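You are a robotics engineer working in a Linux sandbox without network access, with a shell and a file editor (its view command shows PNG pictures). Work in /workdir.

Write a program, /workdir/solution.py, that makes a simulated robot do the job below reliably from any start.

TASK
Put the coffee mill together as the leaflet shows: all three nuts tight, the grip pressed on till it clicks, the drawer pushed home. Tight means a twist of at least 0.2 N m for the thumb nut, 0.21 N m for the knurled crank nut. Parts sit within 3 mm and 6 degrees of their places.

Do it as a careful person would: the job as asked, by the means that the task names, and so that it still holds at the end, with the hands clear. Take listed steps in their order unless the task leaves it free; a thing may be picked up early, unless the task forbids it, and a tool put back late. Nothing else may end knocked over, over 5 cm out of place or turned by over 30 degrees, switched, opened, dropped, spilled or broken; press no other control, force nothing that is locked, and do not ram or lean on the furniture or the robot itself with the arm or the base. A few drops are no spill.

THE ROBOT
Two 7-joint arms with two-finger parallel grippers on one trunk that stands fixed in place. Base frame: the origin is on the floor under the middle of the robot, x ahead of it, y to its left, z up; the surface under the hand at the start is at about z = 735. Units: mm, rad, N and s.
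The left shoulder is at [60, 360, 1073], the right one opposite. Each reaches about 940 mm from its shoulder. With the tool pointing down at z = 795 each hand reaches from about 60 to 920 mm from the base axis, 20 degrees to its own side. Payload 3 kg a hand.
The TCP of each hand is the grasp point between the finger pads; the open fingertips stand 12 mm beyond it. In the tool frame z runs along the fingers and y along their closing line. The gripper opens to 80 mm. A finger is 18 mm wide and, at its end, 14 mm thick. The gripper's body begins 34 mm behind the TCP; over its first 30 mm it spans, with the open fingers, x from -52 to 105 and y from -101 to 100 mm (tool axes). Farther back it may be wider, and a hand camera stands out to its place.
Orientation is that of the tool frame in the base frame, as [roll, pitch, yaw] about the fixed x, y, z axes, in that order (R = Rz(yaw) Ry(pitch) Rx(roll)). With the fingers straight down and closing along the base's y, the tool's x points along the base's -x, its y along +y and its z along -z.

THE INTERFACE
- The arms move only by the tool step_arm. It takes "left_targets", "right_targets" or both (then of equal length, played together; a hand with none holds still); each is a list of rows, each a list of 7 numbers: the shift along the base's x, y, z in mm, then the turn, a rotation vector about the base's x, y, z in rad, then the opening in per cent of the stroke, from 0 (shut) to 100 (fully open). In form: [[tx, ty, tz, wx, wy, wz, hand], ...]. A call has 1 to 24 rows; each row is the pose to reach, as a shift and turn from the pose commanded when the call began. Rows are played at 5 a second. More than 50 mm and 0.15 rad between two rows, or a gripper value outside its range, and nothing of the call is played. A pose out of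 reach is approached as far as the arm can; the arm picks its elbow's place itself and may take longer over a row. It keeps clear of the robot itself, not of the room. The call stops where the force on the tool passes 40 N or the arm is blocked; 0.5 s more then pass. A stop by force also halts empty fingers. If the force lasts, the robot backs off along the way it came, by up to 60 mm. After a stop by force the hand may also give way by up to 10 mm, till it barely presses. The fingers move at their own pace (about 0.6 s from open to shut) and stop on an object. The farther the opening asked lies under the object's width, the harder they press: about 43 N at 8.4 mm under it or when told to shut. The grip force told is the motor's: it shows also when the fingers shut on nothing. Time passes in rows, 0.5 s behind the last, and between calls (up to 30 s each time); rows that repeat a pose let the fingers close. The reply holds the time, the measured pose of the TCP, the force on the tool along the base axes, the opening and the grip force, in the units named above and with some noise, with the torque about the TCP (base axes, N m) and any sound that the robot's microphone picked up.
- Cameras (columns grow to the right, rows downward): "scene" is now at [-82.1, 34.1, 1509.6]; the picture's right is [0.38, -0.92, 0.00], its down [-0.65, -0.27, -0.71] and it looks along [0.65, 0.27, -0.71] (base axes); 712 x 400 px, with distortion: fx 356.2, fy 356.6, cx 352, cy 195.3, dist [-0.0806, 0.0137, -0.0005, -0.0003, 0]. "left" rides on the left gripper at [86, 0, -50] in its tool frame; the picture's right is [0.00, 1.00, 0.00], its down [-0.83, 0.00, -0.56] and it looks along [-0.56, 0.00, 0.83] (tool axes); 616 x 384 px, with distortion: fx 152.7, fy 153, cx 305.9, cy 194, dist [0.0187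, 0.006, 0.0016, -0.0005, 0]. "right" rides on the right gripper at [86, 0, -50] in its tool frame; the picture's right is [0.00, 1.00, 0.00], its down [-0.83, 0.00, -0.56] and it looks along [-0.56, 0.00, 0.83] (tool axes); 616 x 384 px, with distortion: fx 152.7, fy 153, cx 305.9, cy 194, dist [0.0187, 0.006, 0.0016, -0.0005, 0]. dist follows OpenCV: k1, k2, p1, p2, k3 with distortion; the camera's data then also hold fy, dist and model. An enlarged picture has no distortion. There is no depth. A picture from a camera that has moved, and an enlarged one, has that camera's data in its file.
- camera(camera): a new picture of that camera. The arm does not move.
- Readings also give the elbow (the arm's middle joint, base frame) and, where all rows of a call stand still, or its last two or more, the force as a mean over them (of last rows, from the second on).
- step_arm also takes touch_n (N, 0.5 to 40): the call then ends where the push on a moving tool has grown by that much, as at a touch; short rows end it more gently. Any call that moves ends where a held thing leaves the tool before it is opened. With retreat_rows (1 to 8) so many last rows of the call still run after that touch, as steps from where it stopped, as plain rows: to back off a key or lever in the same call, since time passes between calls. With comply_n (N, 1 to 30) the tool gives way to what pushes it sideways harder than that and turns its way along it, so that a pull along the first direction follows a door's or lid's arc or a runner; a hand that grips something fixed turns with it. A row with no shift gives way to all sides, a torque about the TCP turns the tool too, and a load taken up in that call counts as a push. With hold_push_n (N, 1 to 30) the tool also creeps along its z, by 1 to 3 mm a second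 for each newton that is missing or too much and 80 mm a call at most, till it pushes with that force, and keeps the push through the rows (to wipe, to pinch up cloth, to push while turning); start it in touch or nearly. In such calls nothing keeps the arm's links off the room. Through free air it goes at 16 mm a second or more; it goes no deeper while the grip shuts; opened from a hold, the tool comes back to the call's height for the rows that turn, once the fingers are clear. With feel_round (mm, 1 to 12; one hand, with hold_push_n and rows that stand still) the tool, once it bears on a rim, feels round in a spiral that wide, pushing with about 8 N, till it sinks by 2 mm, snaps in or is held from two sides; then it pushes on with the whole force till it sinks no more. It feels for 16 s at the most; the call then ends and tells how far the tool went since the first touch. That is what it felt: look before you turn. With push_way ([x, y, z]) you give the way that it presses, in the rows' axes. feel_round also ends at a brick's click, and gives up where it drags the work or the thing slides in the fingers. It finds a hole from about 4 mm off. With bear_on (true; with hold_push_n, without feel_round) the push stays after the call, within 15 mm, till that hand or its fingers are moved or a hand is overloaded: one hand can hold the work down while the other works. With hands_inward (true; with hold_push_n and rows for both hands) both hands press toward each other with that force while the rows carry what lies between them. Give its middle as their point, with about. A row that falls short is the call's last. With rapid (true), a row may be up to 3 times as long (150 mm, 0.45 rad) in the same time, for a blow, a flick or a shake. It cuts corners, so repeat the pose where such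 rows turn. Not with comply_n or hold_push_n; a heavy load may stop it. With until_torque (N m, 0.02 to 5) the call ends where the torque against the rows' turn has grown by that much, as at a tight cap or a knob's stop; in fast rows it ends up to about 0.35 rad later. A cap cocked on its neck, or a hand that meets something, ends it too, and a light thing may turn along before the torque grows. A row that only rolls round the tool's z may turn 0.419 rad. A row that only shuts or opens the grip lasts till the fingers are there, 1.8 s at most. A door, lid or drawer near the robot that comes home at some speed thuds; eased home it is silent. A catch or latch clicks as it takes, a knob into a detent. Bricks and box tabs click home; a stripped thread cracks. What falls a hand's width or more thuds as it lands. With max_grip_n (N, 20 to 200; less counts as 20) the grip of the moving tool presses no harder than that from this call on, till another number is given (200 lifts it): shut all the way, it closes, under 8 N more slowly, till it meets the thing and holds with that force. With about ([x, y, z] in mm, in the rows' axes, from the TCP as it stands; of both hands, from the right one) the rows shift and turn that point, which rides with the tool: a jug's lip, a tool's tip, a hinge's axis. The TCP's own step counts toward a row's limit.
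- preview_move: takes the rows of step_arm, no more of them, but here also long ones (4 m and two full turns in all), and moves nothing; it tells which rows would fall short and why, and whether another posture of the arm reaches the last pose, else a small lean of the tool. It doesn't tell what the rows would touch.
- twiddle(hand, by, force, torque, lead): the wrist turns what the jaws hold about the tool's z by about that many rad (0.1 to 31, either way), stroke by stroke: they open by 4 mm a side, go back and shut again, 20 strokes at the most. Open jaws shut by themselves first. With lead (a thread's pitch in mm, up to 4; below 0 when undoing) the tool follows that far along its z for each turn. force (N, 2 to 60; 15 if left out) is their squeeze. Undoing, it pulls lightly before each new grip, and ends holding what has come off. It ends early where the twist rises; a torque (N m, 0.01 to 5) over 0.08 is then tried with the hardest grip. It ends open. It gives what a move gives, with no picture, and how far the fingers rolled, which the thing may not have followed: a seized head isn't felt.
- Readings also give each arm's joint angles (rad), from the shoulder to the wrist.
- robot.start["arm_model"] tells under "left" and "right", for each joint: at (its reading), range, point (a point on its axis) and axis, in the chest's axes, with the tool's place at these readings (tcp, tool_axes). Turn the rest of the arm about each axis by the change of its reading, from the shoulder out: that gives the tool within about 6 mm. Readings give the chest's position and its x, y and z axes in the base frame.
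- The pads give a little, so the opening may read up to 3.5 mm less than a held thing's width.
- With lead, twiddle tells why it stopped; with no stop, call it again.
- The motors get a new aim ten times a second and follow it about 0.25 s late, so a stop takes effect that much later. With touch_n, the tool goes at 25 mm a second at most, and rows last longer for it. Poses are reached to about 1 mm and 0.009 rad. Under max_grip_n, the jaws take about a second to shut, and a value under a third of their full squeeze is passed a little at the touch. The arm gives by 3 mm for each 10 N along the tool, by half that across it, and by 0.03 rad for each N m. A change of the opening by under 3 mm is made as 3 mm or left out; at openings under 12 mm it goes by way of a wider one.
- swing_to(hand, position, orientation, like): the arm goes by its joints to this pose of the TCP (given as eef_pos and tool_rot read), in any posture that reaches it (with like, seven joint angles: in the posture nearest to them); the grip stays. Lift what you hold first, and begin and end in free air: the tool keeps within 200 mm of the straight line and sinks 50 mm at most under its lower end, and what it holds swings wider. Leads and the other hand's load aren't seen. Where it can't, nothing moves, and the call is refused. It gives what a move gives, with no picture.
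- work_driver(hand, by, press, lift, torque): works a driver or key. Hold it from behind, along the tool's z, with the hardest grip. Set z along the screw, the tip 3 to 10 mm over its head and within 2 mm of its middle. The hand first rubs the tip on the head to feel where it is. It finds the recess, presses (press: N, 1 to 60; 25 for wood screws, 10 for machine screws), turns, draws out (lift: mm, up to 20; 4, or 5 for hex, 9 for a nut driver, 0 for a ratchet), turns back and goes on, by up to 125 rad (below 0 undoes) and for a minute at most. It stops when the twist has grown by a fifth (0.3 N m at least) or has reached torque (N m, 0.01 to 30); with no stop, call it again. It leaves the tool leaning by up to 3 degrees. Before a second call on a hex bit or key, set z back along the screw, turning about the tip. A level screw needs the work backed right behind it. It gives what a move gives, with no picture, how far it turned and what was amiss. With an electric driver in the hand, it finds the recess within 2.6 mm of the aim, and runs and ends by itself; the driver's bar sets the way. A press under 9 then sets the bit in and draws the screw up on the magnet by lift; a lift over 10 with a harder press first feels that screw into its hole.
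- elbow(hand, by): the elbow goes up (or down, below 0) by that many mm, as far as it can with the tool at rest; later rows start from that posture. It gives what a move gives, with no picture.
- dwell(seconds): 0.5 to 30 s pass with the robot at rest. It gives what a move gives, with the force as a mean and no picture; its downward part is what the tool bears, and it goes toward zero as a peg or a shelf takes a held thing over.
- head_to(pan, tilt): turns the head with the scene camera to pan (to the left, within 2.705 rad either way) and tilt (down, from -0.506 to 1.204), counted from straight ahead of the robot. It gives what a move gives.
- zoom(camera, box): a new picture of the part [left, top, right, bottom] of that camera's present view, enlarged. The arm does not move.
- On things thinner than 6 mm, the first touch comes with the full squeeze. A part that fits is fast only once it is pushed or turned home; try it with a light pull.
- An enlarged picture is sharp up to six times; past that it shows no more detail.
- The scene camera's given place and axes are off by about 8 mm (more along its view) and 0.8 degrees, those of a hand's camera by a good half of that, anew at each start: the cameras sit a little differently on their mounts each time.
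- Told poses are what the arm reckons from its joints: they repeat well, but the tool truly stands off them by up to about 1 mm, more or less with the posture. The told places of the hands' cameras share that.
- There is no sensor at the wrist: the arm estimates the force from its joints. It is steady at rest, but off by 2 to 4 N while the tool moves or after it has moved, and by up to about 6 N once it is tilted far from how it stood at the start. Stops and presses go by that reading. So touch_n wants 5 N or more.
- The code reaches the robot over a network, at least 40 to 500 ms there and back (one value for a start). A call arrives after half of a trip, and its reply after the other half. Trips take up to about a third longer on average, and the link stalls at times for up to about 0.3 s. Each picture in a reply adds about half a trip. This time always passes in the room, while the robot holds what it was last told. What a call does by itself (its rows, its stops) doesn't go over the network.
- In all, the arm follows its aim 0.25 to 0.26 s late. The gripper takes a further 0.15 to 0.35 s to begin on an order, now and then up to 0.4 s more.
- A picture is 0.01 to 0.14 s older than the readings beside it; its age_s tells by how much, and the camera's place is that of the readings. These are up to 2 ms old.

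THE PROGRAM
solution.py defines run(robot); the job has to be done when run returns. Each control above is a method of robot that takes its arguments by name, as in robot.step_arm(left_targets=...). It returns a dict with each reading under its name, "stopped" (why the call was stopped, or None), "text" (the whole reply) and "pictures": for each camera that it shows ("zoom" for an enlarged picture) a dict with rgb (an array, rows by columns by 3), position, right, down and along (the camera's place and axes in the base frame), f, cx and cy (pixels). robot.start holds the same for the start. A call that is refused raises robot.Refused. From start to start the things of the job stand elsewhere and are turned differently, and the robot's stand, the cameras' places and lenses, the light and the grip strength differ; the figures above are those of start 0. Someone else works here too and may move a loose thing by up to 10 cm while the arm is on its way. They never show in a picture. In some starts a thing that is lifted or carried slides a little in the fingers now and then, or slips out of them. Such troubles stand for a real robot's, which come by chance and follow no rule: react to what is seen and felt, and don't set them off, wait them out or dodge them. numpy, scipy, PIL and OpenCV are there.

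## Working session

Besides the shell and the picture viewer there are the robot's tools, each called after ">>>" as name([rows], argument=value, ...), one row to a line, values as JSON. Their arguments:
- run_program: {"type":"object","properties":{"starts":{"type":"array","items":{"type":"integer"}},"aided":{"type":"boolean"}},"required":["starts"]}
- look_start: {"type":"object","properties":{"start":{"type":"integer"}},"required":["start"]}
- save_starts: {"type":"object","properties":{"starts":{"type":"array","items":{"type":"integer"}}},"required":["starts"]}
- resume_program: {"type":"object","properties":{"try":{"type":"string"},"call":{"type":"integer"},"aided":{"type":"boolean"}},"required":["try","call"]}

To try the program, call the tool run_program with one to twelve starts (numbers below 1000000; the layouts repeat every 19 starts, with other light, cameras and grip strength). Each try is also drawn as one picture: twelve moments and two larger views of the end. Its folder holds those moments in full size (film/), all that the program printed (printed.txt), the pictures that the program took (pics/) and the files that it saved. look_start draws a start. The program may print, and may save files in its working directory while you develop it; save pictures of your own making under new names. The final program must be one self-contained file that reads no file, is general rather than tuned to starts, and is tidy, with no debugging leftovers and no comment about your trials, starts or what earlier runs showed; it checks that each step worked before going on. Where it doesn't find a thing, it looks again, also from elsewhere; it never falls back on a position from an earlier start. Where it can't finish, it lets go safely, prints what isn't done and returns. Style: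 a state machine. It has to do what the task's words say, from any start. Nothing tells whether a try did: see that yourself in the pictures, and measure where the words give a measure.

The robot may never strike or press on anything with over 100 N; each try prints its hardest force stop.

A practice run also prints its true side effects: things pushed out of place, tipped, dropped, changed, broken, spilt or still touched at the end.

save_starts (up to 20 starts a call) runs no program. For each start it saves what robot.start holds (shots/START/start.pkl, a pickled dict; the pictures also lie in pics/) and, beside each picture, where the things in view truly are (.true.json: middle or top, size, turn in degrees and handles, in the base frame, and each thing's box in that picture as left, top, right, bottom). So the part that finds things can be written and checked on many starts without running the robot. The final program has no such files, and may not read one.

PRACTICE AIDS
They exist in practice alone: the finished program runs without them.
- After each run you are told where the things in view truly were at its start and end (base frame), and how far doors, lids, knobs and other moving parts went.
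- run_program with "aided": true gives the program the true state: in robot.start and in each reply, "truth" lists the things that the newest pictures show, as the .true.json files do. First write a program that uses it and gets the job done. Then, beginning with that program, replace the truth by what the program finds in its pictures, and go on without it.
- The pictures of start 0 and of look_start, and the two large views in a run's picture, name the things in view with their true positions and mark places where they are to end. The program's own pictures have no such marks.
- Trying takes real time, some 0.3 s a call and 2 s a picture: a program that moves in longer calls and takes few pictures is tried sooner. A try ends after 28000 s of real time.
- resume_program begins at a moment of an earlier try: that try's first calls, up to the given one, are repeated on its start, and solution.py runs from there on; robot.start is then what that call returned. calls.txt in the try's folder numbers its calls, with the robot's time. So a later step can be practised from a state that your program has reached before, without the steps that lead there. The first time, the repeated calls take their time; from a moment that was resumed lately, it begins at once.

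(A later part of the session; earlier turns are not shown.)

```bash
cd /workdir && cat src/g_job.py
```

```text
# ---------------------------------------------------------------- planning, looking and handling

IN_HAND = np.array([3, 0.3, 3, 0.02, 0.1, 0.02])
FIXED = (0.15, 0.15, 0.15, 0.002, 0.002, 0.002)
ON_SEAT = (0.7, 0.7, 3, 0.03, 0.03, 0.05)
THREAD_PITCH, TWIST = 1.0, 0.3


class Lost(Trouble):
    """A thing is not where it was thought to be."""

    def __init__(self, thing, how="is not where it was"):
        super().__init__(f"the {thing.kind} {how}")
        self.thing = thing


class Plan(NamedTuple):
    cost: float
    arm: Arm = None
    grasp: Grasp = None
    goal: np.ndarray = None     # the seat, in the frame of what the part sits on, or a place on the table
    direct: bool = True


def best_of(plans):
    return min([Plan(np.inf), *plans], key=lambda plan: plan.cost)


class Skills:
    def __init__(self, robot):
        self.robot, self.reading = robot, robot.start
        self.arms = [Arm(self, "left"), Arm(self, "right")]
        self.things = {}
        self.table = self.top = None

    def call(self, name, **arguments):
        try:
            reply = getattr(self.robot, name)(**arguments)
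        except self.robot.Refused as refusal:
            raise Trouble(f"the robot refused: {refusal}")
        if "left_eef_pos" in reply:
            self.reading = reply
        return reply

    def cloud(self, *without):
        return np.vstack([apply(thing.T, thing.shape.skin) for thing in self.things.values()
                          if thing not in without and thing.held is None])

    def base(self, part):
        return self.things[STEPS[part.name][0]]

    def travel(self, arm, goal):
        """Takes a hand to a pose, coming down slowly; the other arm gets out of the way first."""
        for other in self.arms:
            if other is not arm and other.off(other.rest) > 30:
                other.move(*route(other, other.rest, self.cloud(), self.table), other.rest)
        arm.move(*route(arm, goal, self.cloud(), self.table))
        if arm.T[2, 3] > goal[2, 3] + 1:
            arm.move(goal, pace=12)

    # ------------------------------------------------------------ planning

    def make_plan(self, part):
        """The best way to fit a part, or else to set it down where it can be taken up better."""
        cloud, how, known = self.cloud(part), part.handling, {}

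        def cost(arm, T, grasp, wider=15, least=3.0, rises=(0, 45, 100)):
            T, opening = T @ grasp.T, grasp.width + wider
            key = (arm.side, opening, (np.round(T, 2) + 0.0).tobytes())
            if key not in known:
                known[key] = trouble_at(arm, T, opening, cloud, self.table, least, rises) + tilt_of(T @ DOWN)
            return known[key]

        def arrival(arm, grasp, seat):
            T = self.base(part).T @ seat
            if part.kind == "drawer":
                return (cost(arm, T @ flat(y=-DRAWER_CLEAR), grasp)
                        + cost(arm, T @ flat(y=-DRAWER_HELD), grasp, rises=(0, 45)))
            return cost(arm, raised(T, max(how.deep, 0) + 3), grasp, 8, 0.2)

        def finish(T):
            return best_of(plan._replace(cost=plan.cost + cost(plan.arm, T, plan.grasp)) for plan in endings)

        seats = [STEPS[part.name][1] @ flat(yaw=turn) for turn in how.turns]
        endings = [best_of(Plan(arrival(arm, grasp, seat), arm, grasp, seat) for seat in seats)
                   for arm in self.arms for grasp in how.grasps]
        endings = [plan for plan in endings if plan.arm]
        best = finish(part.T)
        if best.cost < 9 or not endings or part.kind == "spindle":
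            return best
        takes = [Plan(cost(arm, part.T, grasp) + 3 * (grasp.width < 10), arm, grasp)
                 for arm in self.arms for grasp in how.grasps + how.carries]
        takes = sorted((plan for plan in takes if np.isfinite(plan.cost)), key=lambda plan: plan.cost)[:6]
        relay = Plan(np.inf)
        for spot, yaw in product(self.free_spots(part, cloud), ROUND[::2]):
            T = flat(*spot, self.table, yaw) @ flat(*-part.shape.ends.mean(0)[:2])
            then = finish(T).cost
            if then < min(relay.cost, best.cost - 3):
                relay = best_of([relay] + [Plan(take.cost + cost(take.arm, T, take.grasp) + then, take.arm, take.grasp, T, False)
                                           for take in takes])
        return relay if relay.arm else best

    def free_spots(self, part, cloud, count=5):
        """Roomy places on the table that lie handy for both arms."""
        (x0, y0), (x1, y1) = self.top.min(0), self.top.max(0)
        spots = np.stack(np.meshgrid(np.arange(x0, x1, 15), np.arange(y0, y1, 15)), -1).reshape(-1, 2)
        radius = np.linalg.norm(np.ptp(part.shape.ends[:, :2], axis=0)) / 2
        room = cKDTree(cloud[:, :2]).query(spots)[0] - radius
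        tall = cKDTree(cloud[cloud[:, 2] > self.table + 40, :2]).query(spots)[0]
        edge = inside_by(self.top, spots) - radius
        far = np.max([np.linalg.norm(spots - arm.shoulder[:2], axis=1) for arm in self.arms], 0)
        score = np.minimum(room, 50) + np.minimum(tall, 130) / 2 + np.minimum(edge, 70) - np.maximum(far, 690) / 3
        score[(room < 15) | (edge < 15)] = -np.inf
        while count and np.isfinite(score.max()):
            spot, count = spots[score.argmax()], count - 1
            score[np.linalg.norm(spots - spot, axis=1) < 80] = -np.inf
            yield spot

    def pushing_pose(self, arm, home):
        """The pose, in the drawer's frame, in which the shut fingertips best push on its knob."""
        cloud, found = self.cloud(self.things["drawer"]), []
        for yaw, lean in product(ROUND[abs(np.sin(ROUND)) > 0.6], (0.3, 0.45, 0.6, 0.75, 0.9)):
            T = pose(turn=rot((lean, 0, 0))) @ hold(yaw=yaw)
            tips = apply(T, corners_of(Box(8.5, 12, (0, 11.5))))
            T = pose(KNOB - tips[tips[:, 1] > tips[:, 1].max() - 1].mean(0)) @ T
            found.append(Plan(2 * abs(np.cos(yaw)) + trouble_at(arm, home @ T, 0, cloud, self.table, 3, (0,))
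                              + trouble_at(arm, home @ flat(y=-DRAWER_HELD - 20) @ T, 0, cloud, self.table, 3), arm, goal=T))
        if best_of(found).arm is None:
            raise Trouble("the hand has no room in front of the drawer")
        return best_of(found).goal

    # ------------------------------------------------------------ close looks

    def view(self, arm, point, radius, *subjects):
        """A close picture round a point, with all that may hide the subjects."""
        view = arm.picture(point, radius)
        if arm.load:
            arm.load.T = arm.T @ arm.load.held
        view.blinds += [(thing.shape, thing.T) for thing in self.things.values()
                        if thing not in subjects and np.linalg.norm(thing.T[:2, 3] - point[:2]) < 220]
        return view

    def portrait(self, arm, thing, T):
        ends = thing.shape.ends
        radius = np.linalg.norm(ends[1] - ends[0]) * 0.36 + (32 if thing.kind == "knurled" else 8)
        return self.view(arm, apply(T, ends.mean(0)), radius, thing)

    def locate(self, arm, thing, earlier=()):
        """Measures where a loose thing stands; earlier views of it make that finer."""
        view = self.portrait(arm, thing, thing.T)
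        start = search(thing.shape, thing.T, [view], XY, 4 if earlier else 12, 1)
        T, share = best_fit(thing.shape, start, [view], ON_TABLE)
        if share < 0.45:
            raise Lost(thing)
        if earlier and np.linalg.norm((T - thing.T)[:3, 3]) < 1.5:
            T, share = refine(thing.shape, T, [*earlier, view], ON_TABLE, reaches=(4, 3, 2.5))
        thing.T = T
        return view

    def check_load(self, arm):
        """Measures how the load now lies in the fingers."""
        part = arm.load
        if not arm.holds():
            raise Lost(part, "has left the fingers")
        T = arm.T @ part.held @ part.bias
        view = self.portrait(arm, part, T)
        pivot = arm.T @ pose((0, 0, 5))
        pinched = part.kind == "hopper"
        spread = (3, 0.6, 3, 0.1, 0.1, 0.1) if pinched else IN_HAND
        _, unmoved = refine(part.shape, T, [view], FIXED, pivot, reaches=(2.5, 2.5))
        found, share = refine(part.shape, T, [view], spread, pivot)
        if max(share, unmoved) < 0.85 * part.share:
            others = (-0.1, 0, 0.1) if pinched else (0,)
            turns = [about(pivot, (a, b, c)) for a in others for b in np.arange(-6, 7) * 0.06 for c in others]
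            starts = search(part.shape, T, [view], arm.T[:3, [0, 2]].T, 8, 1, turns)[:3]
            found, share = best_fit(part.shape, [found] + starts, [view], spread, pivot)
        if max(share, unmoved) < 0.5 * part.share:
            raise Trouble(f"the {part.kind} lies awry in the fingers")
        if share > unmoved + 0.06:
            part.held = inv(arm.T) @ found @ inv(part.bias)
        part.T = arm.T @ part.held

    def sight_mill(self, arm, point):
        """Measures where the mill now stands, from a picture that holds its middle and a point."""
        case, mounted = self.things["case"], [thing for thing in self.things.values() if thing.on_mill and thing.kind != "crank"]
        shape = Solid(*[Placed(thing.shape, inv(case.T) @ thing.T) for thing in mounted])
        middle = apply(case.T, (0, 0, DECK))
        view = self.view(arm, (point + middle) / 2, 55 + np.linalg.norm(point - middle) / 3, *mounted)
        spread = (2, 2, 0.15, 0.001, 0.001, 0.03)
        T, share = refine(shape, case.T, [view], spread)
        if share < 0.68:
            starts = search(shape, case.T, [view], XY, 15, 1.5, [about(case.T, (0, 0, a * 0.04)) for a in range(-4, 5)])
            T, share = best_fit(shape, [T] + starts[:2], [view], spread)
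        if share < 0.5:
            raise Lost(case)
        self.shift_mill(T)

    def shift_mill(self, T):
        change = T @ inv(self.things["case"].T)
        for thing in self.things.values():
            if thing.on_mill:
                thing.T = change @ thing.T

    def sight_seat(self, arm, part):
        """Measures where a part's seat now is."""
        base = self.base(part)
        point = (base.T @ STEPS[part.name][1])[:3, 3] + (0, 0, 12)
        self.sight_mill(arm, point)
        if base.kind == "crank":
            view = self.view(arm, point, 45, base)
            starts = search(base.shape, base.T, [view], XY, 0.5, 1, [about(base.T, (0, 0, a * 0.02)) for a in range(-15, 16)])
            T, share = best_fit(base.shape, starts[:2], [view], (0.3, 0.3, 0.3, 0.005, 0.005, 0.03))
            if share < 0.4:
                raise Trouble("the crank is not to be seen")
            base.T = T

    def inspect(self, arm, part, seat):
        """Measures how far out of its seat a part that was let go stands."""
        self.sight_seat(arm, part)
        seat = self.base(part).T @ seat
        way = -seat[:3, 1] if part.kind == "drawer" else seat[:3, 2]
        out = max((part.T - seat)[:3, 3] @ way, 0)
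        start = pose(way * out / 2) @ seat @ flat(yaw=yaw_of(inv(seat) @ part.T))
        view = self.portrait(arm, part, start)
        spread = (0.7, 3, 0.7, 0.01, 0.01, 0.02) if part.kind == "drawer" else ON_SEAT
        droops = [about(start, (0, a, 0)) for a in np.arange(0, 0.17 if part.kind == "crank" else 0.01, 0.02)]
        starts = search(part.shape, start, [view], (way, 0 * way), out / 2 + 4, 1, droops)
        T, share = best_fit(part.shape, starts[:2], [view], spread)
        note(f"inspect {part.name} {share:.2f}", inv(seat) @ T)
        if share < 0.42:
            raise Lost(part, "is not in its seat")
        part.T = T
        return (T - seat)[:3, 3] @ way

    # ------------------------------------------------------------ handling

    def pick(self, arm, part, grasp):
        grasp, width = grasp
        arm.opening = width + 15
        clear = part.shape.ends[1, 2] + 18 - grasp[2, 3]
        self.travel(arm, raised(part.T @ grasp, clear + 60))
        high = self.locate(arm, part)
        arm.move(raised(part.T @ grasp, clear), pace=15)
        self.locate(arm, part, [high])
        if arm.go(part.T @ grasp, pace=5, touch_n=9):
            raise Lost(part, "is not free to be taken")
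        arm.jaws(0)
        if abs(arm.width - width) > 2.5:
            raise Lost(part, "is not between the fingers")
        part.held, part.bias, part.width, part.share, arm.load = inv(arm.T) @ part.T, np.eye(4), arm.width, 0.85, part
        if part.kind != "hopper":
            view = self.portrait(arm, part, part.T)
            T, _ = refine(part.shape, part.T, [view], (1, 1, 0.03, 0.01, 0.01, 0.05))
            free, share = refine(part.shape, T, [view], IN_HAND, pivot=arm.T)
            part.held, part.bias, part.share = inv(arm.T) @ T, inv(T) @ free, max(share, 0.6)
        arm.move(raised(arm.T, 30), pace=10)
        self.check_load(arm)

    def release(self, arm, wider=9):
        part = arm.load
        part.T = arm.T @ part.held
        part.held = arm.load = None
        arm.jaws(arm.width + wider)

    def set_down(self, arm, T):
        part = arm.load
        self.travel(arm, raised(T @ inv(part.held), 25))
        self.check_load(arm)
        arm.move(raised(T @ inv(part.held), 10), pace=8)
        arm.go(raised(T @ inv(part.held), -1.5), pace=2, touch_n=6)
        self.release(arm, 14)
        part.T = flat(*part.T[:2, 3], self.table, yaw_of(part.T))
        arm.move(raised(arm.T, 60), pace=15)

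    def lower(self, arm, seat):
        """Lowers the load onto its seat; where it catches, it is lifted and tried again along a fine spiral."""
        part = arm.load
        base, how, rise = self.base(part), part.handling, part.handling.rise

        def left():
            return (inv(base.T @ seat) @ arm.T @ part.held)[2, 3]

        self.travel(arm, raised(base.T @ seat @ inv(part.held), rise + 1))
        for pecks in (12, 20, 30):
            self.check_load(arm)
            self.sight_seat(arm, part)
            aim = centre = base.T @ seat @ inv(part.held)
            arm.move(raised(aim, rise), pace=8)
            peck, caught = 0, np.inf
            while peck < pecks:
                arm.go(raised(aim, how.deep), pace=1.6, touch_n=9 if peck % 2 else 6)
                note(f"down {peck}", inv(base.T @ seat) @ arm.T @ part.held)
                if left() < how.drop:
                    break
                if left() < caught - 3:
                    peck, caught, centre = 0, left(), aim
                peck += 1
                aim = flat(*0.32 * peck ** 0.5 * rot((0, 0, 2.4 * peck))[0, :2]) @ centre
                arm.go(raised(aim, left() + 2.5))
            self.check_load(arm)
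            note("seen", inv(base.T @ seat) @ arm.T @ part.held)
            if left() < how.drop and tilt_of(part.T) < 0.08:
                return
            rise = min(how.rise, left() + 8)
            arm.move(raised(arm.T, rise - left()), pace=5)
        raise Trouble(f"the {part.kind} does not go onto its seat")

    def slide_in(self, arm, seat):
        """Sets the drawer's back end into the case's opening and slides it part of the way in."""
        part, case = arm.load, self.things["case"]

        def out(far, high=1.0):
            return case.T @ seat @ flat(0, -far, high) @ inv(part.held)

        self.travel(arm, out(DRAWER_CLEAR, 4))
        for _ in range(4):
            self.check_load(arm)
            self.sight_seat(arm, part)
            arm.move(out(97, 2.5), out(95), pace=8)
            arm.go(out(DRAWER_HELD), pace=3, touch_n=6)
            note("slid", inv(case.T @ seat) @ arm.T @ part.held)
            self.check_load(arm)
            self.sight_seat(arm, part)
            note("seen", inv(case.T @ seat) @ arm.T @ part.held)
            if (inv(case.T @ seat) @ part.T)[1, 3] > -DRAWER_HELD - 10:
                return
            arm.move(out(100), pace=5)
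        raise Trouble("the drawer does not go into the case")

    def tighten(self, arm, nut, plan):
        """Runs a nut down its thread till it sits and the twist has risen."""
        tight = False
        for _ in range(6):
            self.travel(arm, raised(self.base(nut).T @ plan.goal @ plan.grasp.T, 32))
            left = self.inspect(arm, nut, plan.goal)
            if tight and left < 1.3:
                return
            arm.opening = plan.grasp.width + 12
            centre = flat(*nut.T[:2, 3] - (self.base(nut).T @ plan.goal)[:2, 3], left)
            if arm.go(centre @ self.base(nut).T @ plan.goal @ plan.grasp.T, pace=5, touch_n=9):
                raise Trouble("the hand does not get round the nut")
            reply = self.call("twiddle", hand=arm.side, by=float(min(31, 2 * PI * (max(left, 0) / THREAD_PITCH + 1.5))),
                              force=35, torque=TWIST, lead=THREAD_PITCH)
            tight, arm.opening = "twist" in (reply["stopped"] or ""), arm.width
            arm.unwind()
            arm.go(raised(arm.T, 25), pace=12)
        raise Trouble(f"the {nut.kind} nut does not come tight")

    def press_on(self, arm, seat):
        """Presses the held grip down its pin, harder each time, till it clicks."""
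        for push in (10, 20, 30):
            reply = self.call("step_arm", hold_push_n=push, push_way=[0, 0, -1], **{f"{arm.side}_targets": arm.rows([arm.T] * 8, arm.T)})
            note(f"pressed {push}", inv(self.base(arm.load).T @ seat) @ arm.T @ arm.load.held)
            if "click" in reply["text"]:
                return True
        return False

    def push_home(self, arm, drawer, seat):
        """Pushes on the drawer's knob with the shut fingers till the drawer is in."""
        case = self.things["case"]
        push = self.pushing_pose(arm, case.T @ seat)
        arm.opening, out = 0, np.linalg.norm((drawer.T - case.T @ seat)[:2, 3])
        self.travel(arm, case.T @ seat @ flat(y=-out - 14) @ push)
        for force in (8, 14, 22, 30):
            arm.go(case.T @ seat @ flat(y=1.5) @ push, pace=4, touch_n=force)
            note(f"pushed {force}", inv(case.T @ seat) @ arm.T @ inv(push))
            arm.move(flat(*-14 * case.T[:2, 1]) @ arm.T, pace=8)
            if self.inspect(arm, drawer, seat) < 1.2:
                return
        raise Trouble("the drawer does not go home")
```

```bash
cd /workdir && cat src/h_states.py src/f_parts.py
```

```text
# ---------------------------------------------------------------- the state machine

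class State(Enum):
    SURVEY = auto()     # look over the table and find every thing
    CHOOSE = auto()     # take the leaflet's next step and plan it
    FETCH = auto()      # pick the part up
    RELAY = auto()      # set it down where it can be taken up better
    FIT = auto()        # bring it onto its seat
    FASTEN = auto()     # tighten it, press it on or push it home
    CHECK = auto()      # see that it sits
    RECOVER = auto()    # get clear after something went wrong
    SEARCH = auto()     # look for a thing that is missing
    FINISH = auto()     # let go, park the arms and tell what is not done


class Job(Skills):
    SETBACKS = 12

    def __init__(self, robot):
        super().__init__(robot)
        self.part, self.plan, self.missing = None, Plan(np.inf), []

    def run(self):
        state, setbacks = State.SURVEY, 0
        while state:
            try:
                state = getattr(self, "on_" + state.name.lower())()
            except Trouble as trouble:
                print(f"{state.name.lower()}: {trouble}")
                setbacks += 1
                if isinstance(trouble, Lost) and trouble.thing not in self.missing:
                    self.missing.append(trouble.thing)
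                state = None if state is State.FINISH else State.RECOVER if setbacks < self.SETBACKS else State.FINISH
        undone = [name for name in STEPS if name not in self.things or not self.things[name].done]
        print("Not done: " + ", ".join(undone) if undone else "The mill is put together.")

    def on_choose(self):
        self.part = next((self.things[name] for name in STEPS if not self.things[name].done), None)
        if self.part is None:
            return State.FINISH
        self.plan = self.make_plan(self.part)
        if self.plan.arm is None:
            raise Lost(self.part, "is out of reach")
        return State.FETCH

    def on_fetch(self):
        self.pick(self.plan.arm, self.part, self.plan.grasp)
        return State.FIT if self.plan.direct else State.RELAY

    def on_relay(self):
        self.set_down(self.plan.arm, self.plan.goal)
        return State.CHOOSE

    def on_fit(self):
        arm, kind = self.plan.arm, self.part.kind
        (self.slide_in if kind == "drawer" else self.lower)(arm, self.plan.goal)
        if kind == "grip" and not self.press_on(arm, self.plan.goal):
            print("NO CLICK")
        self.release(arm, 20 if kind == "drawer" else 9)
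        arm.move(raised(arm.T, max(45 if kind == "drawer" else 30, (self.table + 185 - arm.T[2, 3]) * (kind in ("ring", "spindle")))), pace=12)
        return State.FASTEN if kind in ("thumb", "knurled", "drawer") else State.CHECK

    def on_fasten(self):
        if self.part.kind == "drawer":
            self.push_home(self.plan.arm, self.part, self.plan.goal)
        else:
            self.tighten(self.plan.arm, self.part, self.plan)
        return State.CHECK

    def on_check(self):
        part, seat = self.part, self.plan.goal
        out, lean = (4, 0.18) if part.kind == "crank" else (2.2, 0.09)
        if self.inspect(self.plan.arm, part, seat) > out or tilt_of(part.T) > lean:
            raise Trouble(f"the {part.kind} does not sit")
        seat = self.base(part).T @ seat
        turn = yaw_of(inv(seat) @ part.T)
        if part.kind == "spindle":
            seat = self.base(part).T @ STEPS["spindle"][1]
        part.T = seat @ flat(yaw=turn)
        part.on_mill = part.done = True
        return State.CHOOSE

    def on_recover(self):
        arm = self.plan.arm
        if arm:
            part = arm.load
            if part and not arm.holds():
                part.T = flat(*(arm.T @ part.held)[:2, 3], self.table)
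                part.held = arm.load = None
                self.missing += [part] * (part not in self.missing)
            if not arm.load:
                arm.jaws(max(arm.opening, arm.width + 10))
            arm.go(raised(arm.T, max(0, self.table + 230 - arm.T[2, 3])), pace=12)
        if self.missing:
            return State.SEARCH
        if arm and arm.load:
            return State.FIT if self.plan.direct else State.RELAY
        return State.CHOOSE

    def on_finish(self):
        for arm in self.arms:
            arm.move(*route(arm, arm.rest, self.cloud(), self.table), arm.rest)
        return None


def run(robot):
    Job(robot).run()


# ---------------------------------------------------------------- how each part is handled

def hold(x=0.0, y=0.0, z=0.0, yaw=0.0, pitch=0.0, roll=0.0):
    """A pose of the hand in a part's frame; the camera looks along `yaw`, and `pitch` lifts it."""
    return flat(x, y, z, yaw) @ pose(turn=rot((roll, 0, 0)) @ rot((0, pitch, 0))) @ DOWN


class Grasp(NamedTuple):
    T: np.ndarray
    width: float


class Handling(NamedTuple):
    grasps: list    # those with which the part can be fitted
    carries: list   # further ones, only to move it on the table
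    turns: tuple    # the yaws at which it fits its seat
    rise: float     # this far over its seat it is clear of the mill
    drop: float     # this far over its seat it is guided, and may be let go
    deep: float     # the hand takes it down to this far over its seat


ROUND = np.arange(24) * PI / 12
ALONG, ACROSS = (0, PI), (-PI / 2, PI / 2)
PITCHES = (0, -0.45, 0.45, 0.8)


def grasps(width, places, yaws, pitches=(0,)):
    return [Grasp(hold(*place, yaw, pitch), width) for place, yaw, pitch in product(places, yaws, pitches)]


HANDLING = dict(
    ring=Handling(grasps(42, [(0, 0, 21)], ROUND[abs(np.cos(ROUND)) > 0.7]),
                  grasps(42, [(0, 0, 27)], ROUND, PITCHES), ALONG, 19, 8, 5),
    spindle=Handling(grasps(11.5, [(0, 0, 90)], ROUND), [], ROUND[::6], 44, 3.5, -1),
    hopper=Handling([Grasp(flat(yaw=yaw) @ hold(0, side * 42.6, 44.5, 0, 0.5, -side * 0.35), 4.5)
                     for yaw in ROUND for side in (-1, 1)], [], ROUND, 105, 4, 1),
    bridge=Handling(grasps(21.4, [(0, 0, 15)], ALONG),
                    grasps(21.4, [(x, 0, 15) for x in (-37, 0, 37)], ALONG, PITCHES), ALONG, 60, 14, 7.5),
    thumb=Handling(grasps(26.3, [(0, 0, 16)], ROUND), grasps(26.3, [(0, 0, 16)], ROUND, PITCHES[1:]), ROUND, 15, 7.5, 4.5),
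    crank=Handling(grasps(22, [(0, 0, 14.5)], [0]),
                   grasps(22, [(0, 0, 15)], ALONG, PITCHES) + grasps(13, [(x, 0, 15) for x in (30, 60)], ALONG, PITCHES)
                   + grasps(7, [(CRANK_ARM, 0, 26)], ROUND[::2], PITCHES), (0,), 29, 4.5, 0.5),
    knurled=Handling(grasps(29.2, [(0, 0, 16)], ROUND), grasps(29.2, [(0, 0, 16)], ROUND, PITCHES[1:]), ROUND, 18, 10.5, 7),
    grip=Handling(grasps(31.4, [(0, 0, 26)], ROUND, PITCHES[:3]), grasps(31.4, [(0, 0, 24)], ROUND, PITCHES[3:]), ROUND, 23, 14, 10),
    drawer=Handling(grasps(56.6, [(0, 12, 30)], [PI / 2], (-0.2, -0.35)) + grasps(56.6, [(0, 12, 30)], [-PI / 2], (0.55, 0.65, 0.8)),
                    grasps(56.6, [(0, 12, 30), (0, 35, 30)], ACROSS, PITCHES)
                    + grasps(3, [(-26.8, 30, 33), (26.8, 30, 33)], ACROSS, PITCHES[:3])
                    + grasps(3.4, [(0, 89.7, 33)], ALONG, PITCHES[:3]), (0,), 0, 0, 0))

# The leaflet's steps in their order: each part's name, what it sits on, and where.
STEPS = dict(ring=("case", flat(z=66.5)),
             spindle=("case", flat(z=62)),
             hopper=("case", flat(z=DECK)),
             bridge=("case", flat(z=SHOULDER)),
             thumb1=("case", flat(-POST_X, 0, SHOULDER + 10)),
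             thumb2=("case", flat(POST_X, 0, SHOULDER + 10)),
             crank=("spindle", flat(z=94.5)),
             knurled=("spindle", flat(z=106.4)),
             grip=("crank", flat(CRANK_ARM, 0, 9)),
             drawer=("case", flat(0, -WALL, FLOOR)))
DRAWER_CLEAR, DRAWER_HELD = 108.0, 58.0
KNOB = (0, -28.6, 20.6)


class Thing:
    def __init__(self, name, T):
        self.name, self.kind, self.T = name, name.rstrip("12"), T
        self.shape, self.handling = SHAPES[self.kind], HANDLING.get(self.kind)
        self.held = self.bias = self.width = self.share = None
        self.on_mill = self.done = name == "case"
```

```bash
cd /workdir && cat src/d_arm.py src/e_plan.py src/b_parts.py
```

```text
# ---------------------------------------------------------------- the arms

UPPER_ARM, FOREARM, WRIST_BACK, WRIST_ASIDE = 326.6, 392.8, 207.0, 88.0
TWIST_MIDDLE, TWIST_RANGE = -0.785, 2.86


class Trouble(Exception):
    """A step did not go as meant."""


def square_to(v, axis):
    return v - (v @ axis) * axis


class Arm:
    def __init__(self, job, side):
        self.job, self.side = job, side
        self.sign = 1 if side == "left" else -1
        start = job.robot.start
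        self.lens = View(start["pictures"][side])
        self.shoulder = start["chest position"] + np.array(start["arm_model"][side]["point"][0]) @ start["chest axes"]
        self.mount = inv(self.T) @ self.lens.T
        self.rest = flat(270, self.sign * 650, 1150) @ DOWN
        self.opening = self.width
        self.load = None

    def read(self, name):
        return self.job.reading[f"{self.side}_{name}"]

    @property
    def T(self):
        return pose(self.read("eef_pos"), Rotation.from_euler("xyz", self.read("tool_rot")).as_matrix())

    @property
    def width(self):
        return self.read("grip_width")

    @property
    def force(self):
        return np.array(self.read("wrist_force"))

    def holds(self):
        return abs(self.width - self.load.width) < 2.5

    def posture(self, T):
        """Elbow, wrist, spare reach, forearm roll and wrist twist (from mid-range) with the elbow up."""
        z, knuckle = T[:3, 2], apply(T, (0, 0, -WRIST_BACK))
        level = unit((knuckle - self.shoulder) * (1, 1, 0))
        hinge = np.cross((0, 0, 1), level)
        out = ahead = unit(np.cross(z, hinge))
        for _ in range(5):
            wrist = knuckle - WRIST_ASIDE * out
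            far = np.linalg.norm(wrist - self.shoulder)
            hinge = unit(np.cross((0, 0, 1), wrist - self.shoulder))
            rise = np.arccos(np.clip((UPPER_ARM ** 2 + far ** 2 - FOREARM ** 2) / (2 * UPPER_ARM * far), -1, 1))
            elbow = self.shoulder + rot(-rise * hinge) @ (wrist - self.shoulder) * UPPER_ARM / far
            found = unit(square_to(rot(0.212 * hinge) @ (wrist - elbow), z))
            out = unit(out + found * np.sign(found @ ahead))
        roll = np.arccos(np.clip(np.cross(out, z) @ hinge, -1, 1))
        twist = wrap(self.sign * np.arctan2(-out @ T[:3, 1], -out @ T[:3, 0]) - TWIST_MIDDLE)
        return elbow, wrist, UPPER_ARM + FOREARM - far, roll, twist

    def bearing(self, T):
        return np.arctan2(T[1, 3] - self.shoulder[1], T[0, 3] - self.shoulder[0])

    def between(self, A, B, pace=45.0, swing=0.14):
        """Poses from A to B that turn the way the wrist can go."""
        yaws = [yaw_of(T @ DOWN) for T in (A, B)]
        leans = [rotvec((flat(yaw=-yaw) @ T @ DOWN)[:3, :3]) for yaw, T in zip(yaws, (A, B))]
        turn = wrap(yaws[1] - yaws[0])
        if abs(turn) > 0.2:
            wanted = self.sign * (self.posture(B)[4] - self.posture(A)[4]) + wrap(self.bearing(B) - self.bearing(A))
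            turn += 2 * PI * round((wanted - turn) / (2 * PI))
        angle = abs(turn) + np.linalg.norm(leans[1] - leans[0])
        n = max(1, int(np.ceil(max(np.linalg.norm(B[:3, 3] - A[:3, 3]) / pace, angle / swing))))
        return [flat(*(A[:3, 3] + s * (B[:3, 3] - A[:3, 3])), yaws[0] + s * turn)
                @ pose(turn=rot(leans[0] + s * (leans[1] - leans[0]))) @ DOWN for s in np.arange(1, n + 1) / n]

    def rows(self, poses, origin):
        return [[float(v) for v in (*(T[:3, 3] - origin[:3, 3]), *rotvec(T[:3, :3] @ origin[:3, :3].T),
                                    np.clip(self.opening / 0.8, 0, 100))] for T in poses]

    def play(self, poses, **options):
        """Runs through the poses; returns why it stopped early, or None."""
        origin = self.T
        for k in range(0, len(poses), 20):
            part = poses[k:k + 20]
            stop = self.job.call("step_arm", **{f"{self.side}_targets": self.rows(part, origin)}, **options)["stopped"]
            if stop:
                return stop
            origin = part[-1]
        return None

    def go(self, *goals, pace=45.0, swing=0.14, rest=0, **options):
        poses = [self.T]
        for goal in goals:
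            poses += self.between(poses[-1], goal, pace, swing)
        return self.play(poses[1:] + poses[-1:] * rest, **options)

    def off(self, goal):
        """How far the tool is from a pose, with a degree counted as two mm."""
        error = inv(goal) @ self.T
        return max(np.linalg.norm(error[:3, 3]), 115 * np.linalg.norm(rotvec(error[:3, :3])))

    def move(self, *goals, within=3.0, **options):
        """A move through free air that has to arrive."""
        stop = self.go(*goals, **options)
        for _ in range(3):
            if stop or not within < self.off(goals[-1]) < 15:
                break
            stop = self.go(goals[-1])
        if stop or self.off(goals[-1]) > max(within, 3):
            raise Trouble(f"the {self.side} arm did not arrive ({stop or 'it fell short'})")

    def jaws(self, opening, **options):
        self.opening = opening
        self.play([self.T], **options)

    def unwind(self):
        """Rolls the open hand about its own axis to the middle part of the wrist's range."""
        twist = self.read("joint angles")[6] - TWIST_MIDDLE
        excess = twist - np.clip(twist, -1.5, 1.5)
        self.play([flat(*self.T[:3, 3], -self.sign * excess * s) @ pose(turn=self.T[:3, :3]) for s in np.linspace(0.1, 1, 10)])

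    def zoom(self, middle, size):
        """An enlarged picture round a pixel; `size` is its share of the whole view."""
        half = self.lens.size / 2 * np.clip(size, 1 / 6, 0.99)
        middle = np.clip(middle, half + 0.01, self.lens.size - half - 0.01)
        shot = self.job.call("zoom", camera=self.side, box=[float(v) for v in (*(middle - half), *(middle + half))])
        return View(shot["pictures"]["zoom"], self.T @ self.mount, [(Solid(*hand_shape(self.width).pieces[:9]), self.T)])

    def picture(self, point, radius):
        """An enlarged picture of what lies within a radius of a point."""
        q = apply(inv(self.T @ self.mount), point)
        ray = q[:2] / q[2]
        k1, k2 = self.lens.dist[:2]
        middle = ray * (1 + k1 * (ray @ ray) + k2 * (ray @ ray) ** 2) * self.lens.f + self.lens.centre
        return self.zoom(middle, self.lens.f[1] * radius * np.hypot(1, ray[1]) / q[2] / (self.lens.size[1] / 2))

    def calibrate(self):
        """Finds where the camera truly sits, from the look of the open finger pads."""
        pads = pad_edges(self.width - 0.15)

        def outline(view, T):
            return pads[view.inside(view.project(apply(T, pads[:, :3])))]

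        for radius, span in ((30, 18), (19, 6)):
            views = [self.picture(apply(self.T, (0, side * (self.width / 2 + 5), 0)), radius) for side in (-1, 1)]
            for view in views:
                view.T = self.mount
            steps = np.linspace(-span, span, 25)
            shifts = np.stack(np.meshgrid(steps, steps, steps), -1).reshape(-1, 3)
            scores = sum(agreement(view, outline(view, np.eye(4))[::3], shifts, 6) for view in views)
            T, share = snap(outline, pose(shifts[scores.argmax()]), views, [3] * 3 + [0.008] * 3, (10, 7, 5, 3, 2.5, 2.5))
            if share > 0.6:
                self.mount = inv(T) @ self.mount
        return share > 0.6


# ---------------------------------------------------------------- room for the hand

def to_segment(P, a, b):
    along = np.clip((P - a) @ (b - a) / ((b - a) @ (b - a)), 0, 1)
    return np.linalg.norm(P - a - along[:, None] * (b - a), axis=1)


def gaps(arm, T, opening, cloud, table, load=None):
    """The least distance from each piece of the hand, the arm and its load to the points and the table."""
    elbow, wrist = arm.posture(T)[:2]
    pieces = hand_shape(opening).pieces
    local = apply(inv(T), cloud)
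    near = local[(abs(local - (25, 0, -75)) < (115, 135, 120)).all(1)]
    found = [piece.distance(near).min(initial=50) for piece in pieces]
    found += [T[2, 3] - table + min((piece.ends * T[2, :3]).min(0).sum() for piece in pieces)]
    high = cloud[cloud[:, 2] > min(wrist[2], T[2, 3] + 100) - 90]
    for a, b in ((apply(T, (0, 0, -170)), apply(T, (0, 0, -230))), (apply(T, (0, 0, -WRIST_BACK)), wrist), (wrist, elbow)):
        found.append(to_segment(high, a, b).min(initial=200) - 62)
    if load is not None:
        found.append(Box(*SHAPES[load.kind].ends.T).distance(apply(inv(load.held), local)).min(initial=50))
    return np.array(found)


def strain(arm, T):
    """How awkward a pose is for the arm; infinite when it is out of reach."""
    _, _, spare, roll, twist = arm.posture(T)
    if spare < 6 or abs(twist) > TWIST_RANGE - 0.15 - 0.25 * roll or roll > 1.25 or spare > 490:
        return np.inf
    return (max(0, 50 - spare) / 22) ** 2 + (twist / 2.6) ** 4 + (roll / 0.9) ** 2


def trouble_at(arm, T, opening, cloud, table, least, rises=(0, 45, 100)):
    """The cost of coming down to a pose: strain and tight places."""
    cost = max(strain(arm, raised(T, rise)) for rise in (0, rises[-1]))
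    if np.isfinite(cost):
        room = np.min([gaps(arm, raised(T, rise), opening, cloud, table) for rise in rises], 0)
        if np.delete(room, -4).min() < least or room[-4] < 0.5:
            return np.inf
        cost += (np.maximum(0, 1 - room / 14) ** 2).sum() * 3
    return cost


def route(arm, goal, cloud, table):
    """The ends of a level way from over the tool to over a pose, at the lowest height that is clear."""
    start = arm.T
    lowest = table + 175 * (np.linalg.norm((goal - start)[:2, 3]) > 100)
    for height in np.arange(max(start[2, 3], goal[2, 3], lowest), table + 440, 20):
        A, B = raised(start, height - start[2, 3]), raised(goal, height - goal[2, 3])
        room = [gaps(arm, T, max(arm.opening, arm.width), cloud, table, arm.load).min()
                for T in [A] + arm.between(A, B, 20, 0.15)]
        if min(room) >= min(22, max(6, min(room[0], room[-1]) - 1)):
            return A, B
    raise Trouble("no clear way for the arm")


# ---------------------------------------------------------------- the mill's parts (mm, origin in the foot)

FLOOR, WALL, DECK, SHOULDER, POST_X, CRANK_ARM, BLOCK = 12.7, 53.7, 80.5, 126.7, 60.0, 81.7, 14.0


class Card(Solid):
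    """The leaflet: a tent card that is known by its rim and the lines of its printed grid."""

    SLOPE = np.array([0, 0.438, 0.899])

    def __init__(self):
        super().__init__(*[Box(212, (14 * k, 195 - 4.5 * k), (29 * k, 29 * k + 29)) for k in range(10)])

    def outline(self, eye, gap):
        lines = [((-201, v), (201, v)) for v in (10, 98, 184, 271)] + [((-210, 0), (210, 0))]
        lines += [((u, 10), (u, 271)) for u in (-210, -201, -100.5, 0, 100.5, 201, 210)]
        return np.vstack([segment(*[(u, 0, 0) + v * self.SLOPE for u, v in line], 2 * gap) for line in lines])


SHAPES = dict(
    case=Solid(
        Solid(Box(78.8, 64.8, (0, FLOOR)), Box(65.9, WALL, (FLOOR, 52.4)), Box(73.9, 57.8, (52.4, DECK)),
              *[Placed(Turned([(6.4, DECK), (6.4, SHOULDER), (3, SHOULDER), (3, 146.3), (2, 147.3)]), flat(x))
                for x in (-POST_X, POST_X)],
              holes=[Box(29.6, (-WALL, 41), (FLOOR, 52.4)), Box(28.5, 4.6, (66, DECK)),
                     Turned([(16.5, 52.4), (16.5, 66), (21.6, 66), (21.6, DECK)])]),
        Solid(Box(20, 8.4, (54, 62.3)), holes=[rod(4.6, 54, 62.3)])),
    ring=Solid(rod(21, 0, 27), Box(27.6, 3.6, (0, 13)), holes=[Turned([(14.5, 0), (17.2, 27)])]),
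    spindle=Solid(Turned([(4, -8), (4, 0), (13.3, 0), (7.1, 27), (6, 27), (6, 93.6)]),
                  Box(3.4, 3.4, (93.6, 105)), Turned([(3, 105), (3, 117.2), (2, 118.2)])),
    leaflet=Card(),
    block=Solid(Box(35, 35, (0, BLOCK))),
    hopper=Solid(Turned([(29.4, 0), (29.4, 2), (24.8, 2), (24.8, 14.7), (37.2, 24), (42.85, 33), (44.85, 45)], smooth=(4, 5)),
                 holes=[Turned([(21.8, 0), (21.8, 15.4), (33.7, 24), (40.1, 33), (42.9, 45)], smooth=(2, 3))]),
    bridge=Solid(Box(71, 10.8, (0, 10)), rod(9.8, 10, 10.4),
                 holes=[rod(6.5, 0, 10.4), *[Placed(rod(4.1, 0, 10), flat(x)) for x in (-POST_X, POST_X)]]),
    thumb=Solid(Turned([(7.5, 0), (7.5, 5.1), (13.3, 5.1), (13.3, 14), (12.3, 15)]), holes=[rod(3.3, 0, 15)]),
    crank=Solid(Box(10.9, 10.9, (0, 11.9)), Box((10.9, 90.2), 6.55, (0, 8.8)),
                Placed(Turned([(4, 8.8), (4, 25.8), (2.8, 27)]), flat(CRANK_ARM)), holes=[Box(4.2, 4.2, (0, 11.9))]),
    knurled=Solid(Turned([(8.7, 0), (8.7, 5.2), (14.6, 5.2), (14.6, 15.6), (13.6, 16.7), (7, 19.8), (1, 20)], smooth=(3, 4, 5, 6))),
    grip=Solid(Turned([(10.5, 0), (10.5, 7.9), (15.3, 17), (15.55, 24.6), (14.5, 29.6), (10.6, 32.5), (4, 34.2)],
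                      smooth=(1, 2, 3, 4, 5, 6))),
    drawer=Solid(Box(28.3, (0, 91.4), (0, 37.5)), Box(32.7, (-8.4, 0), (0.5, 38.6)),
                 Placed(Turned([(5, 8.4), (5, 15.6), (9.5, 19.5), (9.5, 26.4), (8, 28.6)]),
                        pose((0, 0, 20.6), rot((PI / 2, 0, 0)))),
                 holes=[Box(25.4, (3.1, 88), (2.6, 37.5))]))


def hand_shape(opening):
    """The gripper in its tool frame."""
    half = opening / 2
    fingers = [Box(width, sorted((side * (half + near), side * (half + far))), z)
               for side in (-1, 1)
               for width, near, far, z in ((9, 0, 14.5, (-5.5, 12)), (10, 7, 20, (-14, -5.5)),
                                           (10.5, 12, 26.5, (-24, -14)), (10.5, 8, 26.5, (-34, -24)))]
    return Solid(*fingers, Box(21, 102, (-60, -34)), Box(31, 104, (-105, -60)), Box((-52, -21), 16, (-80, -37)),
                 Box((68, 106), 15, (-78, -37)), Box((21, 70), 9, (-105, -62)), Box(46, 104, (-160, -98)))


def pad_edges(opening):
    """The crisp edges of both finger pads that the hand's camera sees."""
    x, top, mid, groove, deep = 8.8, -5.4, 3.38, 2.19, 1.57
    rim = [(x, 7, top), (x, 0, top), (groove, 0, top), (0, deep, top), (-groove, 0, top), (-x, 0, top), (-x, 7, top)]
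    lines = list(zip(rim, rim[1:])) + [
        ((x, deep, mid), (x, 0, mid + groove)), ((x, deep, mid), (x, 0, mid - groove)),
        ((6.89, 0.5, 11.3), (6.89, 8, 11.3)), ((-x, 0, top), (-x, 0, mid - groove)),
        ((x, 9.51, top + 1), (x, 9.51, 9)), ((x, 14.23, top + 1), (x, 14.23, 9))]
    found = []
    for side in (-1, 1):
        for line in lines:
            a, b = (np.array(line) + (0, opening / 2, 0)) * (1, side, 1)
            found.append(segment(a + 0.3 * unit(b - a), b - 0.3 * unit(b - a), 0.5))
    return np.vstack(found)
```

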